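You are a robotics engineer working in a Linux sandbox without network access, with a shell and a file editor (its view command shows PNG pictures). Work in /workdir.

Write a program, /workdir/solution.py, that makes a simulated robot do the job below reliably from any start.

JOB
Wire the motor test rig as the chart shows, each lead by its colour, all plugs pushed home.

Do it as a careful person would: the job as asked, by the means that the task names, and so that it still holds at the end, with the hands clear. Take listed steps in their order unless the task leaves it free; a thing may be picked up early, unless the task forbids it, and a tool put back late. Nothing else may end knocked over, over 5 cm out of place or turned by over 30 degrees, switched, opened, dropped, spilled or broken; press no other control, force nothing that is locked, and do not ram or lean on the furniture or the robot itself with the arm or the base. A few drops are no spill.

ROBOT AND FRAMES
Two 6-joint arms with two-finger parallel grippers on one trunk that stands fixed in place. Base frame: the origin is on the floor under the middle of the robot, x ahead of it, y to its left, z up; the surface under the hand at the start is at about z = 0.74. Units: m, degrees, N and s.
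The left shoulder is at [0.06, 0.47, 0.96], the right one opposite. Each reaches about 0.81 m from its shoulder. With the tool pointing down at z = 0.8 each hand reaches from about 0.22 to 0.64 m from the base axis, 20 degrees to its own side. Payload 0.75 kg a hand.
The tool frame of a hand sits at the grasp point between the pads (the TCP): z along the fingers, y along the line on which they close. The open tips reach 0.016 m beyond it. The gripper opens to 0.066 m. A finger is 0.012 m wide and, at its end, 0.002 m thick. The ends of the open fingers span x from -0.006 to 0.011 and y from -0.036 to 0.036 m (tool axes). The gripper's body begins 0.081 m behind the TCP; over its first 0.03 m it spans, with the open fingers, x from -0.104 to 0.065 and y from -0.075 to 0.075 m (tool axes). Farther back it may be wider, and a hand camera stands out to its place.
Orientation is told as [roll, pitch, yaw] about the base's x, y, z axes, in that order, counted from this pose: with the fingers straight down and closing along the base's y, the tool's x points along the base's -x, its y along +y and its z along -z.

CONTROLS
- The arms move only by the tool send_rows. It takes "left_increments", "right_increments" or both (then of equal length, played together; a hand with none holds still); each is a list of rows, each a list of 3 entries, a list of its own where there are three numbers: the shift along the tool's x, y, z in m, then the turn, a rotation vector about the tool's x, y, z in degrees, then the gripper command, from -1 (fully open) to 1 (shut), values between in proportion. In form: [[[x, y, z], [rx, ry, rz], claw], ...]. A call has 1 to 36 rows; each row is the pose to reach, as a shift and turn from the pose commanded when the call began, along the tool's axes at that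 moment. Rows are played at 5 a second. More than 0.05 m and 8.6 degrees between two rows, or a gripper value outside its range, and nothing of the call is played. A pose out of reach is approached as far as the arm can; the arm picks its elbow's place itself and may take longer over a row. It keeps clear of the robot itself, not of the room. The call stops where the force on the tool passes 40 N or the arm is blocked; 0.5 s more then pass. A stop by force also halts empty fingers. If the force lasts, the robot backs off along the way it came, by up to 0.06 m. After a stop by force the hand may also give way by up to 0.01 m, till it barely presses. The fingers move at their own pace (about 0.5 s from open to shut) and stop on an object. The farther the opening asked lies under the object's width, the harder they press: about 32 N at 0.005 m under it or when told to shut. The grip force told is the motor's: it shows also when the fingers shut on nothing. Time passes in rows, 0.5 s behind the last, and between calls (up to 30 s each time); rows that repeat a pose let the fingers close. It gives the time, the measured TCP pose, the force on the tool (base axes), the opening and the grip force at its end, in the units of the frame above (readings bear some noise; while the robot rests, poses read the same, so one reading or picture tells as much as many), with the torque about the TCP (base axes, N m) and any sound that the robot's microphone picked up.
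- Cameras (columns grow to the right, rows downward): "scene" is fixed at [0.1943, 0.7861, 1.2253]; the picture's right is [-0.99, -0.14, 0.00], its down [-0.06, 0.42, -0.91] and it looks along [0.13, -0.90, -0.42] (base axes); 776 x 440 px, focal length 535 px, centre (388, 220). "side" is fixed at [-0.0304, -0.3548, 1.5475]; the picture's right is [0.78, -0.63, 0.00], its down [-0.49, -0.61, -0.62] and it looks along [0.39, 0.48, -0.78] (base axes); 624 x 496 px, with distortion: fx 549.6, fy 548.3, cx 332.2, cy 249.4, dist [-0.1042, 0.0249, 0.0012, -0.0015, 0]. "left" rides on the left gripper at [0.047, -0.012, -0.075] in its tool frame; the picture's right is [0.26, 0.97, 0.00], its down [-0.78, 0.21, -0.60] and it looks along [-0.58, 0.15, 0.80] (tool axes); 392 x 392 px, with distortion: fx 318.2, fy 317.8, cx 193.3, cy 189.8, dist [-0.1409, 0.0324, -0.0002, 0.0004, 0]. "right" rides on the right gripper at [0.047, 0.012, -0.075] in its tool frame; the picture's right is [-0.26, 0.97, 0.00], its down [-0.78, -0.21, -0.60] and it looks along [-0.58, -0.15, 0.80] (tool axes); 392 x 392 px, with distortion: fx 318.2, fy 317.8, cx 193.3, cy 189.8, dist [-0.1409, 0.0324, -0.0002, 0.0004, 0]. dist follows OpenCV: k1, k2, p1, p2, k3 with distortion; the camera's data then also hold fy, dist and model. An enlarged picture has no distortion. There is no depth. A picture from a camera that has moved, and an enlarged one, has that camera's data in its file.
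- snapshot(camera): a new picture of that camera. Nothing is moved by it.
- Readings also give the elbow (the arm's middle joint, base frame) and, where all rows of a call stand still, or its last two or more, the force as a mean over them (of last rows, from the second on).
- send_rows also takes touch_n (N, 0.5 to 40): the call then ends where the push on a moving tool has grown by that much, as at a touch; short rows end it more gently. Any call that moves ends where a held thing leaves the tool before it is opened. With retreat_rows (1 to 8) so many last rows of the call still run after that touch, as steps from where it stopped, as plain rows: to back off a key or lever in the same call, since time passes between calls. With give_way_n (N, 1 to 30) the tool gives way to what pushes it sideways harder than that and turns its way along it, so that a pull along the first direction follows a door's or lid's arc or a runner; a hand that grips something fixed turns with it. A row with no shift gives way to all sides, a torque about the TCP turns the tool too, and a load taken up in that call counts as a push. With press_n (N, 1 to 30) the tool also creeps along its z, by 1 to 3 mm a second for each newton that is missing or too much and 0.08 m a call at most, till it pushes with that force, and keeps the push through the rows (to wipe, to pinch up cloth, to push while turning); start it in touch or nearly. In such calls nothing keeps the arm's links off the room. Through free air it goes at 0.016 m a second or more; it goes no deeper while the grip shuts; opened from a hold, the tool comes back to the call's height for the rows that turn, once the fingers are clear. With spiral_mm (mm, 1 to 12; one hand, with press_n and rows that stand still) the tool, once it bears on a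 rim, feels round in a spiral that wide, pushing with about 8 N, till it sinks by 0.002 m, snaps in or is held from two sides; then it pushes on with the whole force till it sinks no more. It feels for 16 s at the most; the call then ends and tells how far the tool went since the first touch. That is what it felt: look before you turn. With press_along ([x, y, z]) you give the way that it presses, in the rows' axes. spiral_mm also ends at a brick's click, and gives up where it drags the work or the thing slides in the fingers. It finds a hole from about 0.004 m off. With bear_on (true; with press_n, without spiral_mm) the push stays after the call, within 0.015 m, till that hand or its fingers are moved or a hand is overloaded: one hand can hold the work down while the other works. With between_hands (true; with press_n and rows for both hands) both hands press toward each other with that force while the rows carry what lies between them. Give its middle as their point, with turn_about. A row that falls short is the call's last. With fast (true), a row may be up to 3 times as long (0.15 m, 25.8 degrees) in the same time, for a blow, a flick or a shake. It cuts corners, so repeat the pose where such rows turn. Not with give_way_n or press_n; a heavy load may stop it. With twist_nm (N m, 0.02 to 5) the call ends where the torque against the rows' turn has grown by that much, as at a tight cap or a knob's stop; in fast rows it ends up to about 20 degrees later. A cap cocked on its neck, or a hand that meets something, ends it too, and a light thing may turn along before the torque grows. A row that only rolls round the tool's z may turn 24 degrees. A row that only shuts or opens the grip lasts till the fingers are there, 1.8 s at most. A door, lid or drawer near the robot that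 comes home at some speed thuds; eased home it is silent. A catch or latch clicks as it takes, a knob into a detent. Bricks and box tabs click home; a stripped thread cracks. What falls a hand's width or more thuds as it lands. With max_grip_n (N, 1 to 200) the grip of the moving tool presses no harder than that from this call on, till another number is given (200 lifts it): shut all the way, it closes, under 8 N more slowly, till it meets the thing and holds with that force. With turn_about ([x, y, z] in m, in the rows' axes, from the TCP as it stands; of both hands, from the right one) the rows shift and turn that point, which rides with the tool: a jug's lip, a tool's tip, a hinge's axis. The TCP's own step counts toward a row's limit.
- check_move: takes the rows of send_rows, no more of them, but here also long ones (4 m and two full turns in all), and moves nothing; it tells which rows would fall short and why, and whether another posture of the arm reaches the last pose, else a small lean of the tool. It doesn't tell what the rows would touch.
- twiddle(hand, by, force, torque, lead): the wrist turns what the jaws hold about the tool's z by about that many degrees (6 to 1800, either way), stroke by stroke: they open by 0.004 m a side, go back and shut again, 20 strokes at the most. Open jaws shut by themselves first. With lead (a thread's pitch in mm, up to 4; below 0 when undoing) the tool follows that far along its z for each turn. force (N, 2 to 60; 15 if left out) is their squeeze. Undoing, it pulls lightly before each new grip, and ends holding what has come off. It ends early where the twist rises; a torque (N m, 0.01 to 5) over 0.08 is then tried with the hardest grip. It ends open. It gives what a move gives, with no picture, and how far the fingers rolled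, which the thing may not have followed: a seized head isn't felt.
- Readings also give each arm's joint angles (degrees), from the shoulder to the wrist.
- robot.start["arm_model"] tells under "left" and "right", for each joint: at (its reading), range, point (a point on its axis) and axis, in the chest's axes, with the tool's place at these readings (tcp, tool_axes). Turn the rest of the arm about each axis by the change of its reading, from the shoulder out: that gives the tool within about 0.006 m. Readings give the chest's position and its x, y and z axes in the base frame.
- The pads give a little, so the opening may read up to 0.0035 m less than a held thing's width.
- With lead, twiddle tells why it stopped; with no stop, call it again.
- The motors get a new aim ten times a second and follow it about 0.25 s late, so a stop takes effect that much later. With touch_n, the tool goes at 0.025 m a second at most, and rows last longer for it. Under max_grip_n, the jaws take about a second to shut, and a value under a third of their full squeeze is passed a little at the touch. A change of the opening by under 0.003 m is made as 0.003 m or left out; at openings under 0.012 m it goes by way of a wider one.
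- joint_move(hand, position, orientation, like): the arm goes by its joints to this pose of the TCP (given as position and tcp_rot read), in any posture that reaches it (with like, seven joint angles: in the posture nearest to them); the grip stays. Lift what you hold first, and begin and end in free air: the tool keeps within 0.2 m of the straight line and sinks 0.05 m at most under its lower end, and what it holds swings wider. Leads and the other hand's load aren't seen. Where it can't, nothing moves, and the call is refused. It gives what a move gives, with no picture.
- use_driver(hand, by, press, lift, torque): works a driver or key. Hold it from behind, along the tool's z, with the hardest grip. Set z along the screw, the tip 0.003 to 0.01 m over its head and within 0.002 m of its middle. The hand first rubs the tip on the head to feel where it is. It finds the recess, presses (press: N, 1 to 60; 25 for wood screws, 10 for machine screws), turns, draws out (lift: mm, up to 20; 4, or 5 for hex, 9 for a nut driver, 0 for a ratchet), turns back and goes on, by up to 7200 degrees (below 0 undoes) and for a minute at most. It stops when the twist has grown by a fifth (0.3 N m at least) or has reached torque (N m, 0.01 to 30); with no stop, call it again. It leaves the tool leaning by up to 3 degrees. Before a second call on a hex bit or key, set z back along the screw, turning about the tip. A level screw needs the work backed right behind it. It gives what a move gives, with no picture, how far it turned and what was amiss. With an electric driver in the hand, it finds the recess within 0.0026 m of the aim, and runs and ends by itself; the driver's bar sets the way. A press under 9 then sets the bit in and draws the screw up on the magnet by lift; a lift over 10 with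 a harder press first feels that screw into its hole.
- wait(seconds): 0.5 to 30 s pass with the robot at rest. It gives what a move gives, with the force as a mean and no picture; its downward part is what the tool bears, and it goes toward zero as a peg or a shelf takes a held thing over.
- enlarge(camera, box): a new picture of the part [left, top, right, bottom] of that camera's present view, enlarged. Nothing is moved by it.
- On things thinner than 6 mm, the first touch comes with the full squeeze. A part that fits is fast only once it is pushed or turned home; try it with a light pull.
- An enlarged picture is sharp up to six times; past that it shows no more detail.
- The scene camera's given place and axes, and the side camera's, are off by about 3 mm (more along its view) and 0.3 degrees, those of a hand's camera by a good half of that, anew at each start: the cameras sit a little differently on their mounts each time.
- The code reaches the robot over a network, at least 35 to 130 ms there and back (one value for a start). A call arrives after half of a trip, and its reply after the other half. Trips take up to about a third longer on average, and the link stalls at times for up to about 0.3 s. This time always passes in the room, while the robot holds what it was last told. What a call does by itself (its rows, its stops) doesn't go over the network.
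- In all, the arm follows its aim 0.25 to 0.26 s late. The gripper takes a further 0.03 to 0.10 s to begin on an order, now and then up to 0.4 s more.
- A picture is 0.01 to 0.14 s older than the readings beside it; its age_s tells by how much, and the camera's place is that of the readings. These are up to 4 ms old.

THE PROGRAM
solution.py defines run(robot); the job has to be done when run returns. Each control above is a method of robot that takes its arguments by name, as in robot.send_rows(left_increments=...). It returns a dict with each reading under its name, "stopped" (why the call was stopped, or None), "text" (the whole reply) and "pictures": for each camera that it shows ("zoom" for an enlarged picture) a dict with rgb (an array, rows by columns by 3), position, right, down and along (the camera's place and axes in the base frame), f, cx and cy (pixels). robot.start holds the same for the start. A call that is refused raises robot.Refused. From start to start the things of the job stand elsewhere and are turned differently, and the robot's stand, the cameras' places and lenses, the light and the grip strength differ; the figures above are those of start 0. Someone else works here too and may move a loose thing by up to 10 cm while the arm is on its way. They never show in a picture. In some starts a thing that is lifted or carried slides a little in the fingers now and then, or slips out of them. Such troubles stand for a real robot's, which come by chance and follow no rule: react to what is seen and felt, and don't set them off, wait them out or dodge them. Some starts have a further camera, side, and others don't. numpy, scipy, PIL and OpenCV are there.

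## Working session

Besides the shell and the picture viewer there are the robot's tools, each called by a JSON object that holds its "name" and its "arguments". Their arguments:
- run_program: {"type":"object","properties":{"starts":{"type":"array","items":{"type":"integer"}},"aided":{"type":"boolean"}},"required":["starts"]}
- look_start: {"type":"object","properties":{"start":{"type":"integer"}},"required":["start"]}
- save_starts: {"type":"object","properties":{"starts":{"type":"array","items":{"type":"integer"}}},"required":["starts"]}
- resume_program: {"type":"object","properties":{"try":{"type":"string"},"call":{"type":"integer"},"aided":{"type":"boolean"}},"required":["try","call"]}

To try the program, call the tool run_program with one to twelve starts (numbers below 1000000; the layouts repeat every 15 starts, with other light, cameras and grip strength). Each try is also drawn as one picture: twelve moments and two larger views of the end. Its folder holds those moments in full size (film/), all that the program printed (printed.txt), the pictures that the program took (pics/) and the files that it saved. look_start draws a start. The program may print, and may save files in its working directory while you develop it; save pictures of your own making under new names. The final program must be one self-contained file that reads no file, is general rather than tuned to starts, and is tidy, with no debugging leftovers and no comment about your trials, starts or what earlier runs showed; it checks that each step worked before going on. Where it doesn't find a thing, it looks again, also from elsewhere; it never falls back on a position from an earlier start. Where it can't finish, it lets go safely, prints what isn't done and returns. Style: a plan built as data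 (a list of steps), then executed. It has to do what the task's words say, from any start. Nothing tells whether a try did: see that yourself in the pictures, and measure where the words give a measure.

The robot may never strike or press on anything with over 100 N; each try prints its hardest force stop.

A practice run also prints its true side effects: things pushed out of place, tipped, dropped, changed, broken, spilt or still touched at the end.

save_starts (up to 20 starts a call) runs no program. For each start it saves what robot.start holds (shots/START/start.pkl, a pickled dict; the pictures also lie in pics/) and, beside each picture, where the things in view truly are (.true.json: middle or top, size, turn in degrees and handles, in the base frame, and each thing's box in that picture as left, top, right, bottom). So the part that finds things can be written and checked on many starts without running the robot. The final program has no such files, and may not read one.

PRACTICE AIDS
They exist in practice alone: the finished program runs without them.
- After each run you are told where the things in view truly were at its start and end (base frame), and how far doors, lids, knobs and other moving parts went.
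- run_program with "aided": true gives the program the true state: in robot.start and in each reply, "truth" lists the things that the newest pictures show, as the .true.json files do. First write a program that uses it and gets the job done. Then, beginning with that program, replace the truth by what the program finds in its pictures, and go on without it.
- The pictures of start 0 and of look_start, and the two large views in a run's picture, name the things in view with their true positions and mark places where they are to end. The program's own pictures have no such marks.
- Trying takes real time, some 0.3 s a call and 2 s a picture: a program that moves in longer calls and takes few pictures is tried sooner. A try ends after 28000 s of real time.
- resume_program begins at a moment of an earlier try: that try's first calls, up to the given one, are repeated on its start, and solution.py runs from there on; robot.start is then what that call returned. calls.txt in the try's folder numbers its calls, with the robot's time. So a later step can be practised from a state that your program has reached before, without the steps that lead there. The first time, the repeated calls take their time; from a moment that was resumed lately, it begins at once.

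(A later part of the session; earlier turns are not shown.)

View /workdir/runs/021_start7/film.png

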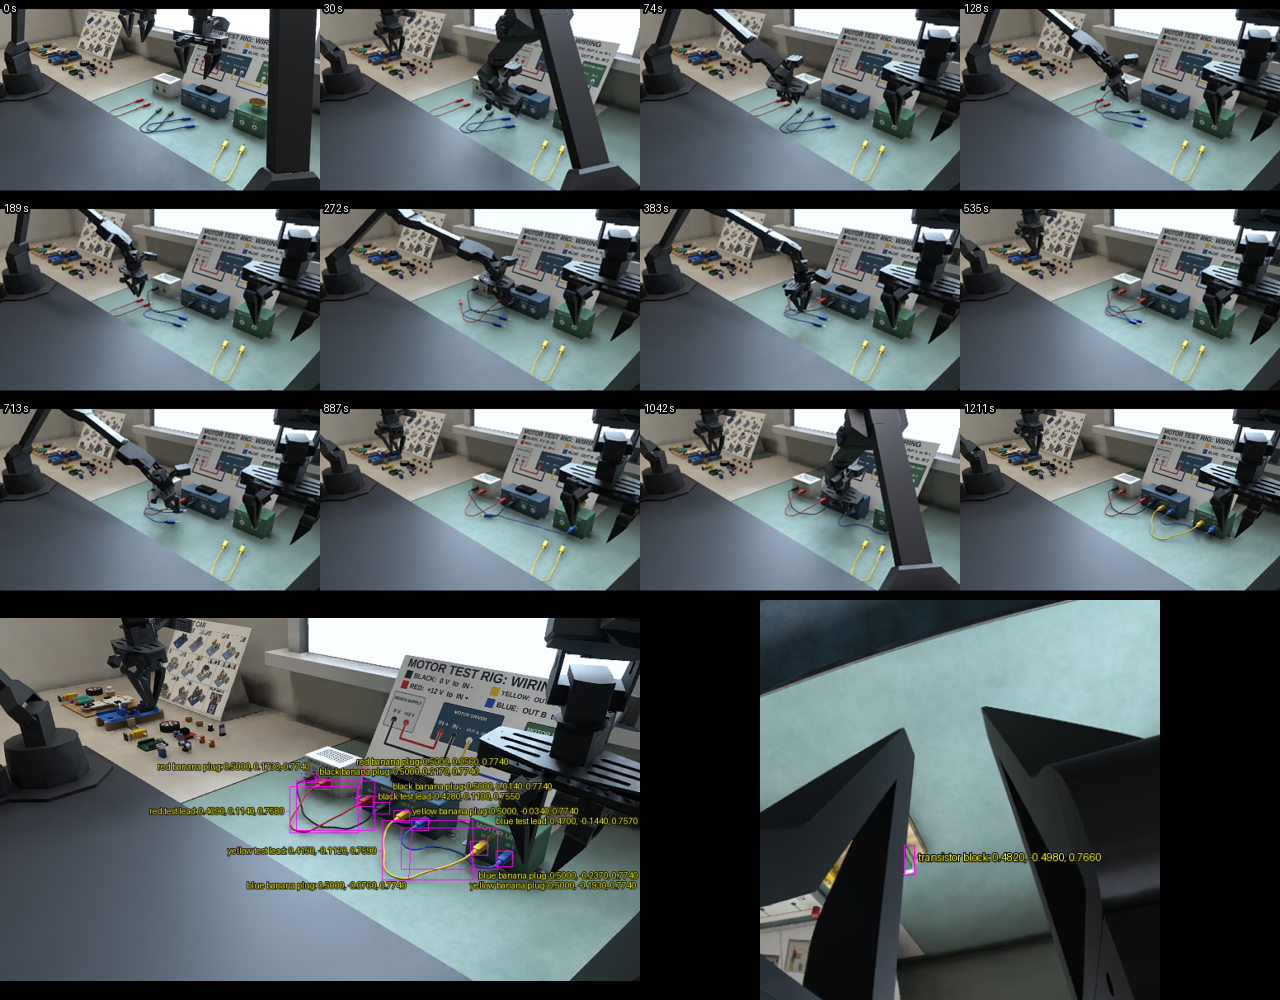

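```bash
cd /workdir && cat src/a_models.py src/b_vision.py
```

```text
"""Wire the motor test rig: four leads, eight banana plugs, each pushed home in its socket.

The arms' readings are some millimetres and degrees off, so all is measured by fitting the
outlines of boxes, sockets, plugs and fingers to the hand cameras' pictures.
Units are metres and radians unless a name or comment says otherwise; poses are 4 x 4 matrices.
"""
from collections import deque, namedtuple
from contextlib import suppress
from itertools import combinations, permutations, product

import cv2
import numpy as np
from numpy.linalg import inv, norm
from scipy.spatial import ConvexHull
from scipy.spatial.transform import Rotation

DEG = np.pi / 180

# The rig, left to right. A box's frame lies at the foot of its front, x pointing into the box.
Box = namedtuple("Box", "along_row width rgb")
BOXES = [Box(0.205, 0.11, (150, 152, 145)), Box(0.0, 0.18, (45, 78, 108)), Box(-0.205, 0.11, (45, 110, 68))]
BOX_DEPTH, BOX_HEIGHT, SOCKET_HEIGHT = 0.075, 0.075, 0.034
SOCKETS = {"0 V": (0, 0.022), "+12 V": (0, -0.022),
           "IN +": (1, 0.066), "IN -": (1, 0.024), "OUT A": (1, -0.024), "OUT B": (1, -0.066),
           "M 1": (2, 0.022), "M 2": (2, -0.022)}
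CHART = {"black": ("0 V", "IN -"), "red": ("+12 V", "IN +"),
         "yellow": ("OUT A", "M 1"), "blue": ("OUT B", "M 2")}
TABLE_Z, TABLE_RGB = 0.74, (125, 160, 148)

# A plug's frame lies in the middle of its body, x pointing along the pin.
PLUG_HALF, PLUG_NOSE, PLUG_TIP, PLUG_TAIL = 0.006, 0.015, 0.031, -0.025


class Failed(Exception):
    """A step did not work."""


class Misread(Failed):
    """A plug does not lie as it seemed to from above."""


# ---------------------------------------------------------------- poses and shapes

def frame(position=(0, 0, 0), rotation=np.eye(3)):
    pose = np.eye(4)
    pose[:3, :3], pose[:3, 3] = rotation, position
    return pose


def twist(*six):
    """The pose of a shift and a rotation vector."""
    return frame(six[:3], Rotation.from_rotvec(six[3:]).as_matrix())


def gap(start, end):
    """Shift and rotation vector from one pose to another, in the axes that both are given in."""
    return np.r_[end[:3, 3] - start[:3, 3], Rotation.from_matrix(end[:3, :3] @ start[:3, :3].T).as_rotvec()]


def nudged(pose, step):
    """The pose that lies at this gap from the given one."""
    return frame(pose[:3, 3] + step[:3], Rotation.from_rotvec(step[3:]).as_matrix() @ pose[:3, :3])


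def steps_through(poses, shift, turn):
    """Poses along straight lines from the first through the others, at most so far apart."""
    steps = []
    for start, goal in zip(poses, poses[1:]):
        leg = gap(start, goal)
        count = int(np.ceil(max(norm(leg[:3]) / shift, norm(leg[3:]) / turn, 1)))
        steps += [nudged(start, leg * k / count) for k in range(1, count + 1)]
    return steps


def carried(pose, points):
    return points @ pose[:3, :3].T + pose[:3, 3]


def level(x, y, z, yaw=0.0):
    return twist(x, y, z, 0, 0, yaw)


def yaw_of(pose):
    return np.arctan2(pose[1, 0], pose[0, 0])


def leaning(tilt):
    """The tool's pose in a level frame, its fingers tilted from straight down towards that frame's x."""
    return twist(0, 0, 0, 0, np.pi - tilt, 0)


class Shape:
    """A convex solid or flat figure, given by points on it."""

    def __init__(self, points):
        self.points = np.array(points, float)
        self.planes = None
        if np.ptp(self.points, axis=0).min() > 0:
            self.planes = np.unique(ConvexHull(self.points).equations.round(6), axis=0)

    def distance(self, points):
        """About how far outside this solid the nearest of the points lies."""
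        return (points @ self.planes[:, :3].T + self.planes[:, 3]).max(1).min()

    def blocks(self, eye, points, margin):
        """Which of the points this solid, grown by the margin, hides from the eye."""
        height = self.planes[:, :3] @ eye + self.planes[:, 3] - margin
        rate = (points - eye) @ self.planes[:, :3].T
        reach = -height / np.where(np.abs(rate) < 1e-12, 1e-12, rate)
        return np.where(rate < 0, reach, 0).max(1) < np.minimum(np.where(rate >= 0, reach, 1).min(1), 1)


def lattice(low, high, step):
    """Points that fill a block, or a rectangle or line where it has no thickness."""
    sides = [np.linspace(a, b, int(np.ceil(abs(b - a) / step)) + 1) for a, b in zip(low, high)]
    return np.stack(np.meshgrid(*sides), -1).reshape(-1, 3)


def rounded_block(low, high, radius):
    round_, up = np.meshgrid(*[np.linspace(0, np.pi / 2, 5)] * 2)
    octant = np.stack([np.cos(round_) * np.cos(up), np.sin(round_) * np.cos(up), np.sin(up)], -1).reshape(-1, 3)
    middle, half = np.add(high, low) / 2, np.subtract(high, low) / 2
    return Shape(np.vstack([middle + np.array([i, j, k]) * (half - radius + radius * octant[:21])
                            for i in (-1, 1) for j in (-1, 1) for k in (-1, 1)]))


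def turned(profile, sides=16):
    """The figure of revolution about x through these (x, radius) pairs."""
    angles = np.linspace(0, 2 * np.pi, sides, endpoint=False)
    return Shape([(x, r * np.cos(a), r * np.sin(a)) for x, r in profile for a in angles])


BOX_SHAPES = [rounded_block((0, -b.width / 2, 0), (BOX_DEPTH, b.width / 2, BOX_HEIGHT), 0.003) for b in BOXES]
SOCKET_SHAPES = [turned([(0, 0.009)], 48), turned([(0, 0.0023)], 24)]
PLUG_BODY = rounded_block((-PLUG_NOSE, -PLUG_HALF, -PLUG_HALF), (PLUG_NOSE, PLUG_HALF, PLUG_HALF), 0.002)
PLUG_PIN = turned([(PLUG_NOSE, 0.002)] + [(PLUG_TIP - 0.002 + 0.002 * np.sin(a), 0.002 * np.cos(a))
                                          for a in np.linspace(0, 1.5, 5)])
PLUG_SLEEVE = turned([(-PLUG_NOSE, 0.0041), (PLUG_TAIL, 0.0026)])
PLUG_CORD = turned([(PLUG_TAIL, 0.003), (PLUG_TAIL - 0.02, 0.004)], 8)
PLUG_SHAPES = [PLUG_BODY, PLUG_PIN, PLUG_SLEEVE]

# What a hand must not touch: a box's front, the fittings on its top, a plug.
BOX_SKINS = [np.vstack([lattice((0, -b.width / 2, 0), (0, b.width / 2, BOX_HEIGHT), 0.006),
                        lattice((0.015, -b.width / 2, 0.075), (BOX_DEPTH, b.width / 2, 0.105), 0.02)]) for b in BOXES]
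PLUG_SKIN = np.vstack([lattice((-PLUG_NOSE, -PLUG_HALF, -PLUG_HALF), (PLUG_NOSE, PLUG_HALF, PLUG_HALF), 0.006),
                       PLUG_SLEEVE.points[::4]])

# The finger on the tool's +y side and the slide that carries it, measured from its pad.
FINGER = np.array([(0.0081, 0, 0.017), (-0.0018, 0, 0.017), (0.0081, 0.002, 0.017), (-0.0018, 0.002, 0.017),
                   (0.0209, 0.0066, -0.05), (-0.0259, 0.0066, -0.05), (0.0209, 0.033, -0.05), (-0.0259, 0.033, -0.05)])
SLIDE = np.array([(x, y, z) for x, z in ((0.0305, -0.047), (0.0265, -0.037), (0.0, -0.04), (0.0, -0.062), (0.029, -0.062))
                  for y in (0.0095, 0.04)])
FINGERS = {side: (Shape(FINGER * (1, side, 1)), Shape(SLIDE * (1, side, 1))) for side in (-1, 1)}
FINGER_TIP = np.array([0.003, 0.0, 0.017])
PALM = Shape(np.vstack([lattice((-0.104, -0.075, -0.2), (0.065, 0.075, -0.081), 1),
                        lattice((0.03, -0.03, -0.068), (0.065, 0.03, -0.068), 1)]))


# ---------------------------------------------------------------- fitting shapes to pictures

class View:
    """A picture with its camera."""

    def __init__(self, picture):
        self.rgb = picture["rgb"]
        self.focal = np.array([picture["f"], picture.get("fy", picture["f"])])
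        self.centre = np.array([picture["cx"], picture["cy"]])
        self.lens = picture.get("dist", np.zeros(5))
        axes = np.column_stack([picture["right"], picture["down"], picture["along"]])
        self.told = frame(picture["position"], Rotation.from_matrix(axes).as_matrix())
        self.tones = cv2.GaussianBlur(np.sqrt(self.rgb.astype(np.float32) / 255), (0, 0), 0.8)

    def project(self, points):
        """Pixels of points that are given in the camera's frame."""
        x, y = np.moveaxis(points[..., :2] / np.maximum(points[..., 2:], 1e-3), -1, 0)
        k1, k2, p1, p2 = self.lens[:4]
        r2 = np.minimum(x * x + y * y, 1.5)
        gain = 1 + k1 * r2 + k2 * r2 * r2
        return self.centre + self.focal * np.stack([x * gain + 2 * p1 * x * y + p2 * (r2 + 2 * x * x),
                                                    y * gain + 2 * p2 * x * y + p1 * (r2 + 2 * y * y)], -1)

    def shows(self, pixels, border=2):
        return ((pixels > border) & (pixels < np.array(self.rgb.shape[1::-1]) - 1 - border)).all(-1)

    def sample(self, pixels, image=None):
        return cv2.remap(self.tones if image is None else image, np.clip(pixels, -9, 9999).astype(np.float32),
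                         None, cv2.INTER_LINEAR, borderMode=cv2.BORDER_REPLICATE)

    def outline(self, shape, pose, spacing=4):
        """Points along a shape's outline, in its own frame, and the outline's normals in the picture."""
        seen = carried(pose, shape.points)
        if seen[:, 2].min() < 0.005:
            return np.zeros((0, 3)), np.zeros((0, 2))
        flat = (seen[:, :2] / seen[:, 2:] * self.focal).astype(np.float32)
        first = cv2.convexHull(flat, returnPoints=False)[:, 0]
        second = np.roll(first, -1)
        sides = flat[second] - flat[first]
        lengths = norm(sides, axis=1) + 1e-9
        marks = np.r_[0, np.cumsum(lengths)]
        places = np.linspace(0, marks[-1], int(np.clip(marks[-1] / spacing, 12, 500)), endpoint=False)
        k = np.searchsorted(marks, places, side="right") - 1
        share = (places - marks[k]) / lengths[k]
        share = (share * seen[first[k], 2] / (share * seen[first[k], 2] + (1 - share) * seen[second[k], 2]))[:, None]
        points = shape.points[first[k]] * (1 - share) + shape.points[second[k]] * share
        return points, sides[k, ::-1] * (1, -1) / lengths[k, None]

    def nearest_edges(self, pixels, normals, span):
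        """How far along each normal the likeliest edge lies, and how strong it is."""
        steps = np.arange(-span - 1, span + 1.01, 0.5)
        lines = pixels[:, None] + normals[:, None] * steps[:, None]
        across = (normals[:, ::-1] * (1.2, -1.2))[:, None]
        profile = (self.sample(lines - across) + self.sample(lines) + self.sample(lines + across)) / 3
        slope = norm(profile[:, 2:] - profile[:, :-2], axis=-1)
        before, at, after, steps = slope[:, :-2], slope[:, 1:-1], slope[:, 2:], steps[2:-2]
        merit = np.where((at >= before) & (at >= after), at * np.exp(-(steps / span) ** 2), 0)
        best = np.arange(len(merit)), merit.argmax(1)
        bend = np.minimum(before[best] - 2 * at[best] + after[best], -1e-6)
        return (steps[best[1]] + np.clip(0.25 * (before[best] - after[best]) / bend, -0.5, 0.5),
                np.where(merit[best] > 0, at[best], 0))

    def best_shift(self, pixels, normals, radius):
        """The shift in the picture that lays the most outline on edges running its way."""
        dx, dy = cv2.Sobel(self.tones, -1, 1, 0), cv2.Sobel(self.tones, -1, 0, 1)
        maps = []
        for angle in np.arange(8) * np.pi / 8:
            along = norm(dx * np.cos(angle) + dy * np.sin(angle), axis=-1)
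            athwart = norm(dy * np.cos(angle) - dx * np.sin(angle), axis=-1)
            strength = np.clip(along - 0.7 * athwart, 0, 0.15).astype(np.float32)
            maps.append(np.pad(cv2.GaussianBlur(strength, (0, 0), 1.5 + radius / 25), radius))
        size = 2 * radius + 1
        votes = np.zeros((size, size), np.float32)
        kinds = np.round(np.arctan2(normals[:, 1], normals[:, 0]) / np.pi * 8).astype(int) % 8
        for (u, v), kind in zip(np.round(pixels).astype(int), kinds):
            votes += maps[kind][v:v + size, u:u + size]
        away = np.linspace(-1, 1, size) ** 2
        votes *= 1 - 0.15 * (away + away[:, None])
        return np.array(np.unravel_index(votes.argmax(), votes.shape)[::-1]) - radius


def hidden(points, solids, margin):
    """Which points lie behind any of the (shape, pose) solids, all in the camera's frame."""
    result = np.zeros(len(points), bool)
    for shape, pose in solids:
        back = inv(pose)
        result |= shape.blocks(back[:3, 3], carried(back, points), margin)
    return result


Fit = namedtuple("Fit", "state covariance support counts")


def fit(view, shapes, poses_of, mean, covariance, screens=(), guess=None):
    """Update a Gaussian belief so that the shapes, at poses_of(state) in the camera's frame, meet the edges seen.

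    The screens are (shape, pose) solids that may be in the way. For each shape the result also tells
    how many outline points were in view and how many of them found an edge.
    """
    state, information = mean if guess is None else guess, inv(covariance)
    poses = poses_of(state)
    rates = np.array([[gap(a, b) / 1e-6 for a, b in zip(poses, poses_of(state + 1e-6 * unit))]
                      for unit in np.eye(len(state))])
    result = Fit(mean, covariance, np.zeros(len(shapes)), np.zeros(len(shapes)))
    for span in (None, 9, 6, 4, 3, 3):
        poses = poses_of(state)
        outlines = [view.outline(shape, pose) for shape, pose in zip(shapes, poses)]
        owner = np.concatenate([np.full(len(own), k) for k, (own, _) in enumerate(outlines)])
        points = np.vstack([carried(pose, own) for pose, (own, _) in zip(poses, outlines)])
        normals = np.vstack([own for _, own in outlines])
        keep = view.shows(view.project(points), 4)
        keep[keep] = ~hidden(points[keep], screens, 0.0008)
        for k, shape in enumerate(shapes):
            if shape.planes is not None:
                others = keep & (owner != k)
                keep[others] = ~hidden(points[others], [(shape, poses[k])], -0.0003)
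        if keep.sum() < 12:
            return result
        owner, points, normals = owner[keep], points[keep], normals[keep]
        pixels = view.project(points)
        levers = points - np.array(poses)[owner, :3, 3]
        motion = rates[:, owner, :3] + np.cross(rates[:, owner, 3:], levers)
        slopes = ((view.project(points + 1e-6 * motion) - pixels) * normals).sum(-1).T / 1e-6
        if span is None:
            spread = np.sqrt(np.mean(np.sum(slopes @ covariance * slopes, 1)))
            offsets = normals @ view.best_shift(pixels, normals, int(np.clip(3 * spread, 4, 60)))
            found, scale = np.ones(len(pixels), bool), 1e3
        else:
            offsets, strength = view.nearest_edges(pixels, normals, span)
            found, scale = strength > 0.008, span / 3
        noise = np.maximum(2.0, 0.0005 * view.focal[0] / points[:, 2])
        step = np.zeros(len(state))
        for _ in range(4):
            weighted = slopes.T * (found / (1 + ((offsets - slopes @ step) / scale) ** 2) ** 2 / noise ** 2)
            total = information + weighted @ slopes
            step = np.linalg.solve(total, weighted @ offsets - (information @ (state - mean) if span else 0))
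        state = state + step
    good = found & (np.abs(offsets - slopes @ step) < 1.2)
    return Fit(state, inv(total), np.bincount(owner, good, len(shapes)), np.bincount(owner, None, len(shapes)))


def share_found(result, which=slice(None)):
    return result.support[which].sum() / max(result.counts[which].sum(), 1)


def best_fit(view, shapes, poses_of, mean, covariance, screens, tries):
    """Fit from the mean, and then from other guesses until most of the outline is found."""
    guesses = np.random.default_rng(0).multivariate_normal(mean, covariance, tries - 1)
    best = fit(view, shapes, poses_of, mean, covariance, screens)
    for guess in guesses:
        if share_found(best) > 0.8:
            break
        best = max(best, fit(view, shapes, poses_of, mean, covariance, screens, guess=guess), key=share_found)
    return best


# How far a plug may be from where it is expected, along and about its own axes.
SCANNED = np.array([0.005, 0.002, 0.001, 2 * DEG, 2 * DEG, 7 * DEG])
LYING = np.array([0.004, 0.004, 0.002, 2 * DEG, 2 * DEG, 5 * DEG])
PROPPED = np.array([0.005, 0.004, 0.006, 15 * DEG, 12 * DEG, 6 * DEG])
HELD = np.array([0.003, 0.0005, 0.002, 1.5 * DEG, 5 * DEG, 2 * DEG])
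SEATED = np.array([0.004, 0.0005, 0.0005, 3 * DEG, 1 * DEG, 1 * DEG])


def fit_plug(view, guess, spread, screens, tries=1, shapes=PLUG_SHAPES):
    """A plug's pose in the camera's frame, near a guess with this spread, and the share of its outline found."""
    result = best_fit(view, shapes, lambda six: [guess @ twist(*six)] * len(shapes), np.zeros(6),
                      np.diag(np.square(spread)), [*screens, (PLUG_CORD, guess)], tries)
    return guess @ twist(*result.state), share_found(result) * (result.counts.sum() > 30)


def tints(rgb):
    """Colour apart from brightness: the logarithms of red and of blue against green."""
    logs = np.log(np.asarray(rgb, np.float32) + 10)
    return logs[..., (0, 2)] - logs[..., 1:2]


def find_row(views):
    """Place (x, y, yaw) of the row of boxes whose colours agree best with the pictures, and that agreement."""
    spots, colours = [], []
    for box in BOXES:
        for y in box.along_row + np.linspace(-0.44, 0.44, 6) * box.width:
            spots += [(0, y, 0.01), (0, y, 0.05), (0, y, 0.068), (0.008, y, BOX_HEIGHT), (0.067, y, BOX_HEIGHT)]
            spots += [(-0.012, y, 0), (-0.03, y, 0)]
            colours += [box.rgb] * 5 + [TABLE_RGB] * 2
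    spots, expected = np.array(spots) + (0, 0, TABLE_Z), tints(colours)
    maps = [tints(cv2.GaussianBlur(view.rgb, (0, 0), 2)) for view in views]

    def agreement(xs, ys, yaw):
        places = np.stack(np.meshgrid(xs, ys, [0.0]), -1).reshape(-1, 1, 3)
        points = carried(level(0, 0, 0, yaw), spots) + places
        total = np.zeros(len(places))
        for view, image in zip(views, maps):
            pixels = view.project(carried(inv(view.told), points))
            used = view.shows(pixels)[..., None]
            count = used.sum(1, keepdims=True) + 1e-6
            seen, model = (used * (a - (used * a).sum(1, keepdims=True) / count)
                           for a in (view.sample(pixels, image), expected))
            total += (seen * model).sum((1, 2)) / np.sqrt(
                ((seen ** 2).sum((1, 2)) + 1) * ((expected - expected.mean(0)) ** 2).sum())
        k = total.argmax()
        return total[k] / len(views), places[k, 0, 0], places[k, 0, 1], yaw

    _, x, y, yaw = max(agreement(np.arange(0.3, 0.7, 0.012), np.arange(-0.35, 0.35, 0.012), yaw)
                       for yaw in np.arange(-24, 25, 3) * DEG)
    near = np.linspace(-0.018, 0.018, 13)
    score, *place = max(agreement(x + near, y + near, yaw + turn) for turn in np.arange(-4, 4.1, 0.5) * DEG)
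    return np.array(place), score
```

```bash
cd /workdir && cat src/c_arm.py src/d_bench.py src/e_topview.py
```

```text
# ---------------------------------------------------------------- the arms

JOINTS = [0, 1, 3, 4, 5, 6]                                   # the third listed joint is rigid
PLAY = np.array([0.28, 0.58, 0.38, 0.2, 0.1, 0.25]) * DEG     # how far friction holds each joint behind its aim
STIFFNESS = np.array([83, 290, 228, 55, 105, 21])             # N m per radian that a joint is held off its aim
WIDEST = 0.066
BASE_FRONT, BASE_TOP = 0.185, 0.875                           # what the hand keeps clear of
HAND_REAR = np.array([(x, side * y, z) for x, y, z in ((0.065, 0.03, -0.085), (0.03, 0.075, -0.06)) for side in (-1, 1)])


class Arm:
    """One arm, in terms of its own readings."""

    def __init__(self, robot, name):
        self.robot, self.name = robot, name
        self.side = 1 if name == "left" else -1
        model = robot.start["arm_model"][name]
        self.chest = frame(robot.start["chest position"], np.array(robot.start["chest axes"]).T)
        self.zero, self.limits = (np.radians([model[key][j] for j in JOINTS]) for key in ("at", "range"))
        self.pivots, self.axes = (np.array([model[key][j] for j in JOINTS]) for key in ("point", "axis"))
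        self.axes /= norm(self.axes, axis=1, keepdims=True)
        self.flange = frame(model["tcp"], Rotation.from_matrix(np.array(model["tool_axes"]).T).as_matrix())
        self.lag, self.claw, self.snapped = np.zeros(6), -1.0, False
        self.note(robot.start)
        self.told_mount = inv(self.pose) @ View(robot.start["pictures"][name]).told
        self.mount, self.mount_found = self.told_mount, False

    def note(self, reply):
        turn = Rotation.from_euler("xyz", reply[self.name + "_tcp_rot"], degrees=True).as_matrix()
        self.pose = frame(reply[self.name + "_position"], turn @ leaning(0)[:3, :3])
        self.angles = self.solve(self.pose, np.radians(reply[self.name + "_joint angles"])[JOINTS])
        self.width = reply[self.name + "_width"]
        self.force = np.array(reply[self.name + "_contact_force"])

    def chain(self, angles):
        """The tool's pose and the Jacobian at these joint angles."""
        pose, pivots, axes = self.chest, [], []
        for pivot, axis, turn in zip(self.pivots, self.axes, Rotation.from_rotvec(
                self.axes * (angles - self.zero)[:, None]).as_matrix()):
            pivots.append(carried(pose, pivot))
            axes.append(pose[:3, :3] @ axis)
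            pose = pose @ frame(pivot - turn @ pivot, turn)
        pose = pose @ self.flange
        return pose, np.hstack([np.cross(axes, pose[:3, 3] - pivots), axes]).T

    def solve(self, goal, angles=None):
        """Joint angles for a pose, sought from the given ones or else from the usual posture."""
        if angles is None:
            bearing = np.arctan2(self.side * (self.pivots[0, 1] - goal[1, 3]), goal[0, 3] - self.pivots[0, 0])
            roll = bearing + self.side * yaw_of(goal @ inv(leaning(0)))
            angles = self.solve(goal, np.array([bearing, 0.4, 1.8, -0.4, 0.9, roll]))
            if angles[4] < 0:
                angles[3:] = angles[3] + np.pi, -angles[4], angles[5] + np.pi
            angles = (angles + np.pi) % (2 * np.pi) - np.pi
        for _ in range(30):
            pose, jacobian = self.chain(angles)
            step = np.linalg.solve(jacobian.T @ jacobian + 1e-6 * np.eye(6), jacobian.T @ gap(pose, goal))
            angles = angles + step * min(1, 0.4 / (np.abs(step).max() + 1e-9))
            if np.abs(step).max() < 1e-4:
                break
        return angles

    def ease(self, goal):
        """How far a pose is from the joints' limits, a straight elbow or wrist and the robot's base; below 0: too near."""
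        angles = self.solve(goal)
        if norm(gap(self.chain(angles)[0], goal)) > 1e-3:
            return -1.0
        room = np.minimum(angles - self.limits[:, 0], self.limits[:, 1] - angles).min()
        x, _, z = carried(goal, HAND_REAR).T
        return min(room - 8 * DEG, angles[2] - 35 * DEG, angles[4] - 8 * DEG, angles[4] * np.cos(angles[3]),
                   10 * np.maximum(x - BASE_FRONT, z - BASE_TOP).min())

    def route(self, *poses):
        """A way through free air by these poses, with the tool stood up where the wrist would come straight."""
        way = steps_through(poses, 0.034, 14 * DEG)
        for k in range(len(way) - 1):
            angles = self.solve(way[k])
            pitch_axis = self.chain(angles * (1, 1, 1, 0, 1, 1))[1][3:, 4]
            way[k] = nudged(way[k], np.r_[0, 0, 0, pitch_axis * max(0, 12 * DEG - angles[4] * np.cos(angles[3]))])
        return way

    def unwind(self):
        """Bring the wrist back to its usual posture if it has flipped over."""
        if self.angles[4] < 0 or abs(self.angles[3]) > 120 * DEG:
            turn = Rotation.from_matrix((self.pose @ inv(leaning(0)))[:3, :3]).as_euler("xyz", degrees=True)
            self.note(self.robot.joint_move(hand=self.name, position=self.pose[:3, 3].tolist(), orientation=turn.tolist(),
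                                            like=np.insert(np.degrees(self.solve(self.pose)), 2, 0).tolist()))
            self.lag = np.zeros(6)

    def send(self, rows, **limits):
        reply = self.robot.send_rows(**{self.name + "_increments": rows}, **limits)
        self.note(reply)
        self.snapped |= "snap" in str(reply.get("heard"))
        return reply

    def follow(self, goals, stride=0.025, push=None, **limits):
        """Pass through the poses along straight lines, aiming past the last by what friction holds back.

        With push, a force and a torque at the tool, the aim is such that the arm exerts it at the last pose.
        Tells whether the move ran to its end.
        """
        end = self.solve(goals[-1], self.angles if norm(gap(self.pose, goals[-1])) < 0.3 else None)
        jacobian = self.chain(end)[1]
        heading = np.linalg.lstsq(jacobian, gap(goals[-2] if len(goals) > 1 else self.pose, goals[-1]), rcond=1e-3)[0]
        firmness = np.clip(np.abs(heading) / (0.12 * DEG) - 0.4, 0, 1)
        lag = (1 - firmness) * np.clip(self.lag, -PLAY, PLAY) + firmness * np.sign(heading) * PLAY
        if push is not None:
            lag = 0.8 * PLAY * np.tanh(np.linalg.lstsq(jacobian, np.r_[push[:3], 0, 0, 0], rcond=1e-3)[0]
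                                       / (0.4 * norm(push[:3]))) + jacobian.T @ push / STIFFNESS
        aims = [self.chain(self.angles + self.lag)[0], *goals[:-1], self.chain(end + lag)[0]]
        path = steps_through(aims, stride, 5 * DEG)
        path += path[-1:] * int(np.clip(1 + abs(heading[3]) / (3 * DEG), 1, 5))      # the wrist is slow to settle
        origin, before = aims[0], self.angles
        while path:
            part, path = path[:36], path[36:]
            steps = [gap(np.eye(4), inv(origin) @ pose) for pose in part]
            if self.send([[s[:3].tolist(), np.degrees(s[3:]).tolist(), self.claw] for s in steps], **limits)["stopped"]:
                self.lag = np.zeros(6)
                return False
            origin = part[-1]
        self.lag = lag + end - self.angles
        if push is None:
            slid = 0.7 * firmness * (np.abs(self.angles - before) > 0.3 * DEG)
            self.lag = slid * lag + (1 - slid) * np.clip(self.lag, -PLAY, PLAY)
        return True

    def set_opening(self, width, at_once=True):
        self.claw = float(np.clip(1 - 2 * width / WIDEST, -1, 1))
        if at_once:
            self.send([[[0, 0, 0], [0, 0, 0], self.claw]] * 3)

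    def fingers(self, mount=None):
        """The fingers, then their slides, as (shape, pose) in the camera's frame."""
        eye = inv(self.mount if mount is None else mount)
        return [(FINGERS[side][part], eye @ level(0, side * self.width / 2, 0)) for part in (0, 1) for side in (-1, 1)]

    def look(self, around=None, size=0):
        """A picture by the hand's camera: whole, or enlarged about a point in the camera's frame."""
        if around is None:
            return View(self.robot.snapshot(camera=self.name)["pictures"][self.name])
        whole = View(self.robot.start["pictures"][self.name])
        corner = np.clip(whole.project(around) - size / 2, 0, np.array(whole.rgb.shape[1::-1]) - size)
        box = [int(v) for v in (*corner, *(corner + size))]
        return View(self.robot.enlarge(camera=self.name, box=box)["pictures"]["zoom"])

    def find_mount(self):
        """Measure where the camera sits on the hand by how it sees the fingers."""
        view, best = self.look(), None
        for start in np.array([(0, 0, 0), (0.002, 0, 0.002), (-0.002, 0, -0.002)]):
            result = fit(view, [shape for shape, _ in self.fingers()[:2]],
                         lambda shift: [pose for _, pose in self.fingers(frame(shift) @ self.told_mount)[:2]],
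                         np.zeros(3), np.eye(3) * 0.003 ** 2, self.fingers()[2:], guess=start)
            if best is None or share_found(result) > share_found(best):
                best = result
        if share_found(best) > 0.6:
            self.mount, self.mount_found = frame(best.state) @ self.told_mount, True


# ---------------------------------------------------------------- where things truly are

class Bench:
    """A joint belief about the boxes' places, the table's height and the errors of both arms' readings.

    The state holds (x, y, yaw) for each box, the table's height, and for each arm six joint offsets
    and six numbers for the error that these leave, which fades as the arm moves on.
    Poses are given out in the rig's frame, which is that of the middle box.
    """

    DRIFT = np.array([0.0012] * 3 + [0.35 * DEG] * 3)

    def __init__(self, arms, row):
        x, y, yaw = row
        self.state, self.covariance = np.zeros(34), np.zeros((34, 34))
        self.state[:10] = [v for b in BOXES
                           for v in (x - b.along_row * np.sin(yaw), y + b.along_row * np.cos(yaw), yaw)] + [TABLE_Z]
        shared = np.vstack([[[1, 0, -b.along_row], [0, 1, 0], [0, 0, 1]] for b in BOXES]) * (0.015, 0.02, 3 * DEG)
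        own = [0.002, 0.002, 0.7 * DEG] * 3 + [0.003] + [*np.array([1, 1, 1, 2.5, 2.5, 2.5]) * DEG, *self.DRIFT] * 2
        self.covariance[:9, :9] = shared @ shared.T
        self.covariance += np.diag(np.square(own))
        self.slots = {arm.name: 10 + 12 * k for k, arm in enumerate(arms)}
        self.last_seen_at = {arm.name: arm.pose for arm in arms}
        self.filled = set()

    @staticmethod
    def placed(index, state):
        """A box's pose in the base frame."""
        return level(*state[3 * index:3 * index + 2], state[9], state[3 * index + 2])

    @property
    def rig(self):
        return self.placed(1, self.state)

    def box(self, index):
        return inv(self.rig) @ self.placed(index, self.state)

    def socket(self, name):
        index, offset = SOCKETS[name]
        return self.box(index) @ level(0, offset, SOCKET_HEIGHT)

    def seat(self, name):
        """The pose of a plug that is home in a socket."""
        return self.socket(name) @ level(-PLUG_NOSE, 0, 0)

    def seated_solids(self, camera, but=None):
        """The plugs in the sockets, as (shape, pose) in the camera's frame."""
        return [(shape, inv(camera) @ self.seat(name)) for name in self.filled - {but}
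                for shape in (PLUG_BODY, PLUG_SLEEVE, PLUG_CORD)]

    def room(self, tool, opening, but=None):
        """How far a hand at this pose stays from the boxes and the plugs in them."""
        points = np.vstack([carried(self.box(index), skin) for index, skin in enumerate(BOX_SKINS)]
                           + [carried(self.seat(name), PLUG_SKIN) for name in self.filled - {but}])
        parts = [(PALM, tool)] + [(shape, tool @ level(0, side * opening / 2, 0))
                                  for side in (-1, 1) for shape in FINGERS[side]]
        return min(shape.distance(carried(inv(pose), points)) for shape, pose in parts)

    def kept_share(self, arm, pose):
        way = gap(self.last_seen_at[arm.name], pose)
        return 0.98 * np.exp(-norm(way[:3]) / 0.25 - norm(way[3:]) / 1.0)

    def error(self, arm, pose, angles):
        slot = self.slots[arm.name]
        return (arm.chain(angles)[1] @ self.state[slot:slot + 6]
                + self.kept_share(arm, pose) * self.state[slot + 6:slot + 12])

    def tool(self, arm, view=None):
        """Where the arm's tool truly is, or was for a picture just taken."""
        pose = arm.pose if view is None else view.told @ inv(arm.told_mount)
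        return inv(self.rig) @ nudged(pose, self.error(arm, pose, arm.angles))

    def reading_for(self, arm, goal):
        """What the arm will read when its tool truly is at the goal."""
        reading = goal = self.rig @ goal
        angles = arm.angles if norm(gap(arm.pose, goal)) < 0.3 else None
        for _ in range(2):
            angles = arm.solve(reading, angles)
            reading = nudged(goal, -self.error(arm, reading, angles))
        return reading

    def sight(self, arm, view, screens=(), tries=1, needed=0.62):
        """Learn from the boxes and sockets in a hand camera's picture; returns the fit if it was good."""
        slot, pose = self.slots[arm.name], view.told @ inv(arm.told_mount)
        drift, kept = slice(slot + 6, slot + 12), self.kept_share(arm, pose)
        self.state[drift] *= kept
        self.covariance[drift] *= kept
        self.covariance[:, drift] *= kept
        self.covariance[drift, drift] += np.diag(self.DRIFT ** 2 * (1 - kept ** 2))
        self.last_seen_at[arm.name] = pose
        jacobian = arm.chain(arm.angles)[1]
        marks = [(index, level(-0.0002, offset, SOCKET_HEIGHT)) for index, offset in SOCKETS.values()]

        def poses_of(state):
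            eye = inv(nudged(pose, jacobian @ state[slot:slot + 6] + state[drift]) @ arm.mount)
            boxes = [eye @ self.placed(index, state) for index in range(len(BOXES))]
            return boxes + [boxes[index] @ mark for index, mark in marks for _ in SOCKET_SHAPES]

        result = best_fit(view, BOX_SHAPES + SOCKET_SHAPES * len(SOCKETS), poses_of, self.state, self.covariance,
                          arm.fingers() + list(screens), tries)
        if share_found(result) < needed or result.support.sum() < 15:
            return None
        self.state, self.covariance = result.state, result.covariance
        return result


# ---------------------------------------------------------------- the leads on the table

Sighting = namedtuple("Sighting", "view camera solids")
Layer = namedtuple("Layer", "sighting seen cores wide")
CORD_STEP = 0.014


def ramp(value, low, high):
    return np.clip((value - low) / (high - low), 0, 1)


def patch(x0, x1, y0, y1):
    return lattice((x0, y0, 0), (x1, y1, 0), 0.002)


def disc(size):
    return cv2.getStructuringElement(cv2.MORPH_ELLIPSE, (size, size))


def likeness(rgb, ground):
    """How much each pixel looks like each lead, from 0 to 1, where the bare mat would have the ground's colour."""
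    red, blue = np.moveaxis(tints(rgb) - tints(ground), -1, 0)
    chroma, hue = np.hypot(red, blue), np.degrees(np.arctan2(blue, red))
    darker = np.log((ground[..., 1] + 10.0) / (rgb[..., 1] + 10.0))
    glaring = ramp(chroma, 0.1, 0.16) * ramp(np.abs(hue + 45), 45, 35) * ramp(darker, 0.06, 0)
    like = {"red": ramp(chroma, 0.3, 0.5) * ramp(np.abs(hue - 3), 30, 20),
            "yellow": np.maximum(ramp(chroma, 0.18, 0.32) * ramp(np.abs(hue + 70), 40, 30), glaring),
            "blue": ramp(chroma, 0.15, 0.3) * ramp(np.abs(hue - 105), 35, 22)}
    grey = ramp(chroma, 0.07, 0.13) * ramp(np.abs(hue - 32), 35, 25) * ramp(darker, 0.02, 0.12)
    like["black"] = np.maximum(ramp(darker + np.minimum(red, darker), 0.27, 0.47), grey) * ramp(sum(like.values()), 0.7, 0.3)
    return {colour: values.astype(np.float32) for colour, values in like.items()}


def find_mat(rgb, seen, xs):
    """Which cells of a picture from above lie on the mat, and the colour that the bare mat has in each."""
    usual = np.median(rgb[seen], 0)
    stain = norm(tints(rgb) - tints(usual), axis=-1)
    bare = (stain < 0.14) & (rgb[..., 1] > 0.4 * usual[1]) | ~seen
    edge = xs[(xs < -0.2) & ((~bare).sum(0) > 0.7 * seen.sum(0) + 3)].max(initial=-1)
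    bare = cv2.morphologyEx(bare.astype(np.uint8), cv2.MORPH_OPEN, disc(7))
    mat = seen & (xs > edge + 0.004) & (cv2.morphologyEx(bare, cv2.MORPH_CLOSE, disc(33)) > 0)
    plain = (mat & (cv2.dilate(stain, disc(3)) < 0.25))[..., None]
    around = cv2.GaussianBlur((np.dstack([rgb, mat]) * plain).astype(np.float32), (0, 0), 8)
    return mat, cv2.medianBlur(np.where(plain, rgb, around[..., :3] / (around[..., 3:] + 1e-6)).astype(np.uint8), 33)


def breaks(mask):
    """The cells that lie between two pieces of a mask."""
    count, labels, stats, _ = cv2.connectedComponentsWithStats(mask.astype(np.uint8), connectivity=4)
    return sum(cv2.dilate((labels == k).astype(np.uint8), disc(13)) for k in range(1, count) if stats[k, -1] > 20) > 1


class TopView:
    """The table before the boxes as seen from above, pieced together from the hand cameras' pictures."""

    CELL, CORNER = 0.0015, np.array([-0.35, -0.45])

    def __init__(self):
        xs, ys = np.meshgrid(np.arange(self.CORNER[0], 0.04, self.CELL), np.arange(self.CORNER[1], 0.45, self.CELL))
        self.points = np.stack([xs, ys, np.full(xs.shape, PLUG_HALF)], -1)
        self.layers, self.maps = [], dict.fromkeys(CHART, np.zeros(xs.shape, np.float32))
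        self.sums = {colour: np.zeros((2, *xs.shape), np.float32) for colour in CHART}

    def add(self, sighting):
        """Take in a picture, less what the solids in it hide."""
        view, camera, solids = sighting
        free = np.full(view.rgb.shape[:2], 255, np.uint8)
        for shape, pose in solids:
            outline = view.project(carried(pose, view.outline(shape, pose)[0]))
            if len(outline):
                cv2.fillPoly(free, [np.round(outline).astype(np.int32)], 0)
        points = carried(inv(camera), self.points)
        pixels = view.project(points)
        seen = view.shows(pixels) & (points[..., 2] > 0.01) & (view.sample(pixels, cv2.erode(free, disc(9))) == 255)
        if not seen.any():
            return
        rgb = view.sample(pixels, cv2.GaussianBlur(view.rgb, (0, 0), 0.7))
        mat, ground = find_mat(rgb, seen, self.points[0, :, 0])
        rgb = np.where(mat[..., None], rgb, ground)
        likes, vivid, cores, wide = likeness(rgb, ground), np.ptp(rgb / (ground + 1.0), axis=-1), {}, {}
        for colour, like in likes.items():
            others = sum(values for other, values in likes.items() if other not in (colour, "black"))
            weight = seen * ramp(cv2.dilate(others, np.ones((5, 5))), 0.7, 0.3)
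            cores[colour] = like * weight * mat > 0.5
            if colour != "black" and cores[colour].any():
                cores[colour] &= vivid > 0.6 * np.median(vivid[cores[colour]])
            # Closing fills in the tops of plugs where glare has washed their colour out.
            filled = cv2.morphologyEx(like * weight * mat, cv2.MORPH_CLOSE, disc(7))
            self.sums[colour] += filled, np.maximum(weight, filled)
            self.maps[colour] = self.sums[colour][0] / np.maximum(self.sums[colour][1], 1)
            wide[colour] = cv2.dilate(filled if colour == "black" else np.maximum(filled, like * mat), np.ones((3, 3)))
        self.layers.append(Layer(sighting, seen.astype(np.float32), cores, wide))

    def read(self, image, points):
        """A map's values at rows of points."""
        return cv2.remap(image, ((points[..., :2] - self.CORNER) / self.CELL).astype(np.float32), None, cv2.INTER_LINEAR)

    def share(self, colours, pose, *rectangle):
        """How much of a rectangle in the frame of a pose is taken up by leads of these colours."""
        return sum(self.read(self.maps[colour], carried(pose, patch(*rectangle))[None]).mean() for colour in colours)

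    def risk(self, but, points, filled):
        """For each row of points in space, how likely a lead other than the given one runs through any of them.

        A lead can only be where every picture that shows the place has its colour, and near the boxes
        not low down if its sockets are filled.
        """
        high = points[..., 2] > 0.018 * ramp(points[..., 0], -0.11, -0.085)
        least = {colour: 2.0 * (high | (not filled.issuperset(CHART[colour]))) for colour in CHART if colour != but}
        for layer in self.layers:
            eye = layer.sighting.camera[:3, 3]
            below = eye + (points - eye) * (eye[2] - PLUG_HALF) / (eye[2] - points[..., 2:])
            seen = self.read(layer.seen, below) > 0.9
            for colour, values in least.items():
                values[seen] = np.minimum(values, self.read(layer.wide[colour], below))[seen]
        worst = np.max(list(least.values()), 0)
        return np.sort(np.where(worst > 1, 0.3, worst), 1)[:, -4:].mean(1)

    def cord(self, colour, plug):
        """Poses along the cord behind a plug, CORD_STEP apart, with how plainly it lies on the table at each."""
        here, trail = plug @ level(PLUG_TAIL, 0, 0), []
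        for _ in range(7):
            here = max((here @ level(0, 0, 0, turn * DEG) for turn in sorted(range(-36, 37, 4), key=abs)),
                       key=lambda pose: self.share([colour], pose, -0.022, -0.004, -0.001, 0.001)) @ level(-CORD_STEP, 0, 0)
            trail.append((here, self.share([colour], here, -0.006, 0.006, 0, 0)))
        return trail

    def crossings(self):
        """The pairs of leads of which the first runs over the second.

        The lower lead is seen broken there. So is the black one beside any colour, so its breaks count for less.
        """
        votes = {(upper, lower): (1 if lower == "black" else 2) * sum(
            (breaks(layer.cores[lower]) & layer.cores[upper]).any() for layer in self.layers)
            for upper, lower in permutations(CHART, 2)}
        log("over", {k: int(v) for k, v in votes.items() if v})  # dev
        return {pair for pair in votes if votes[pair] > votes[pair[::-1]]}

    def blobs(self, colour, count, doubted=()):
        """Poses and scores of the patches of a colour that are most like a lying plug, at most so many.

        Patches score less where they agree with doubted poses.
        """
        image = self.maps[colour]
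        thick = cv2.GaussianBlur(image, (0, 0), 0.003 / self.CELL)
        spots = self.points[thick > max(0.35, np.sort(thick, None)[-2000])]
        if not len(spots):
            return []
        headings, scores = np.arange(-180, 180, 4) * DEG, []
        near_cord = cv2.dilate(np.maximum(image, 0.5 * np.max(list(self.maps.values()), 0)), disc(9))
        for heading in headings:
            def cover(*rectangle, of=image):
                return self.read(of, spots[:, None] + carried(level(0, 0, 0, heading), patch(*rectangle))).mean(1)

            corners = [cover(0, end * 0.015, side * 0.003, side * 0.005) for end in (-1, 1) for side in (-1, 1)]
            bare = (cover(-0.014, 0.014, 0.011, 0.013) + cover(-0.014, 0.014, -0.013, -0.011)
                    + cover(-0.03, -0.018, 0.006, 0.008) + cover(-0.03, -0.018, -0.008, -0.006)
                    + 2 * cover(0.018, 0.026, -0.005, 0.005))
            doubt = sum((norm(spots - pose[:3, 3], axis=1) < 0.02) * (np.cos(heading - yaw_of(pose)) > 0) for pose in doubted)
            tail = 0.2 * cover(-0.036, -0.016, -0.001, 0.001) + 0.15 * cover(-0.062, -0.042, 0, 0, of=near_cord) - 0.05
            scores.append((0.6 * np.mean(corners, 0) + 0.4 * np.min(corners, 0) + tail - 0.2 * bare)
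                          * (0.6 + 0.4 * 0.6 ** doubt))
        scores, found = np.array(scores), []
        while len(found) < count and scores.max() > 0.35:
            turn, spot = np.unravel_index(scores.argmax(), scores.shape)
            found.append((level(*spots[spot], headings[turn]), scores.max()))
            x, y, _ = carried(inv(found[-1][0]), spots).T
            scores[:, (np.abs(x + 0.005) < 0.03) & (np.abs(y) < 0.009)] = 0
        return found

    def plugs(self, colour, count, doubted=()):
        """Poses and scores of the likeliest lying plugs of a colour, judged by both their patch and their outline."""
        found = []
        for blob, score in self.blobs(colour, count + 2, doubted):
            fits = [(0.3, blob)]
            for (view, camera, solids), seen, _, _ in self.layers:
                if self.read(seen, carried(blob, PLUG_SKIN)[None]).mean() > 0.7 and max(share for share, _ in fits) < 0.8:
                    pose, share = fit_plug(view, inv(camera) @ blob, SCANNED, solids, tries=6 if score > 0.55 else 1)
                    fits.append((share, camera @ pose))
            share, pose = max(fits, key=lambda pair: pair[0])
            log("   cand", colour, mm(blob[:2, 3]), "%.0f blob %.2f" % (yaw_of(blob) / DEG, score), np.round([f[0] for f in fits[1:]], 2), truth_gap(pose, colour))  # dev
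            found.append((level(*pose[:2, 3], PLUG_HALF, yaw_of(pose)), 0.6 * score + 0.4 * share))
        return sorted(found, key=lambda pair: -pair[1])[:count]
```

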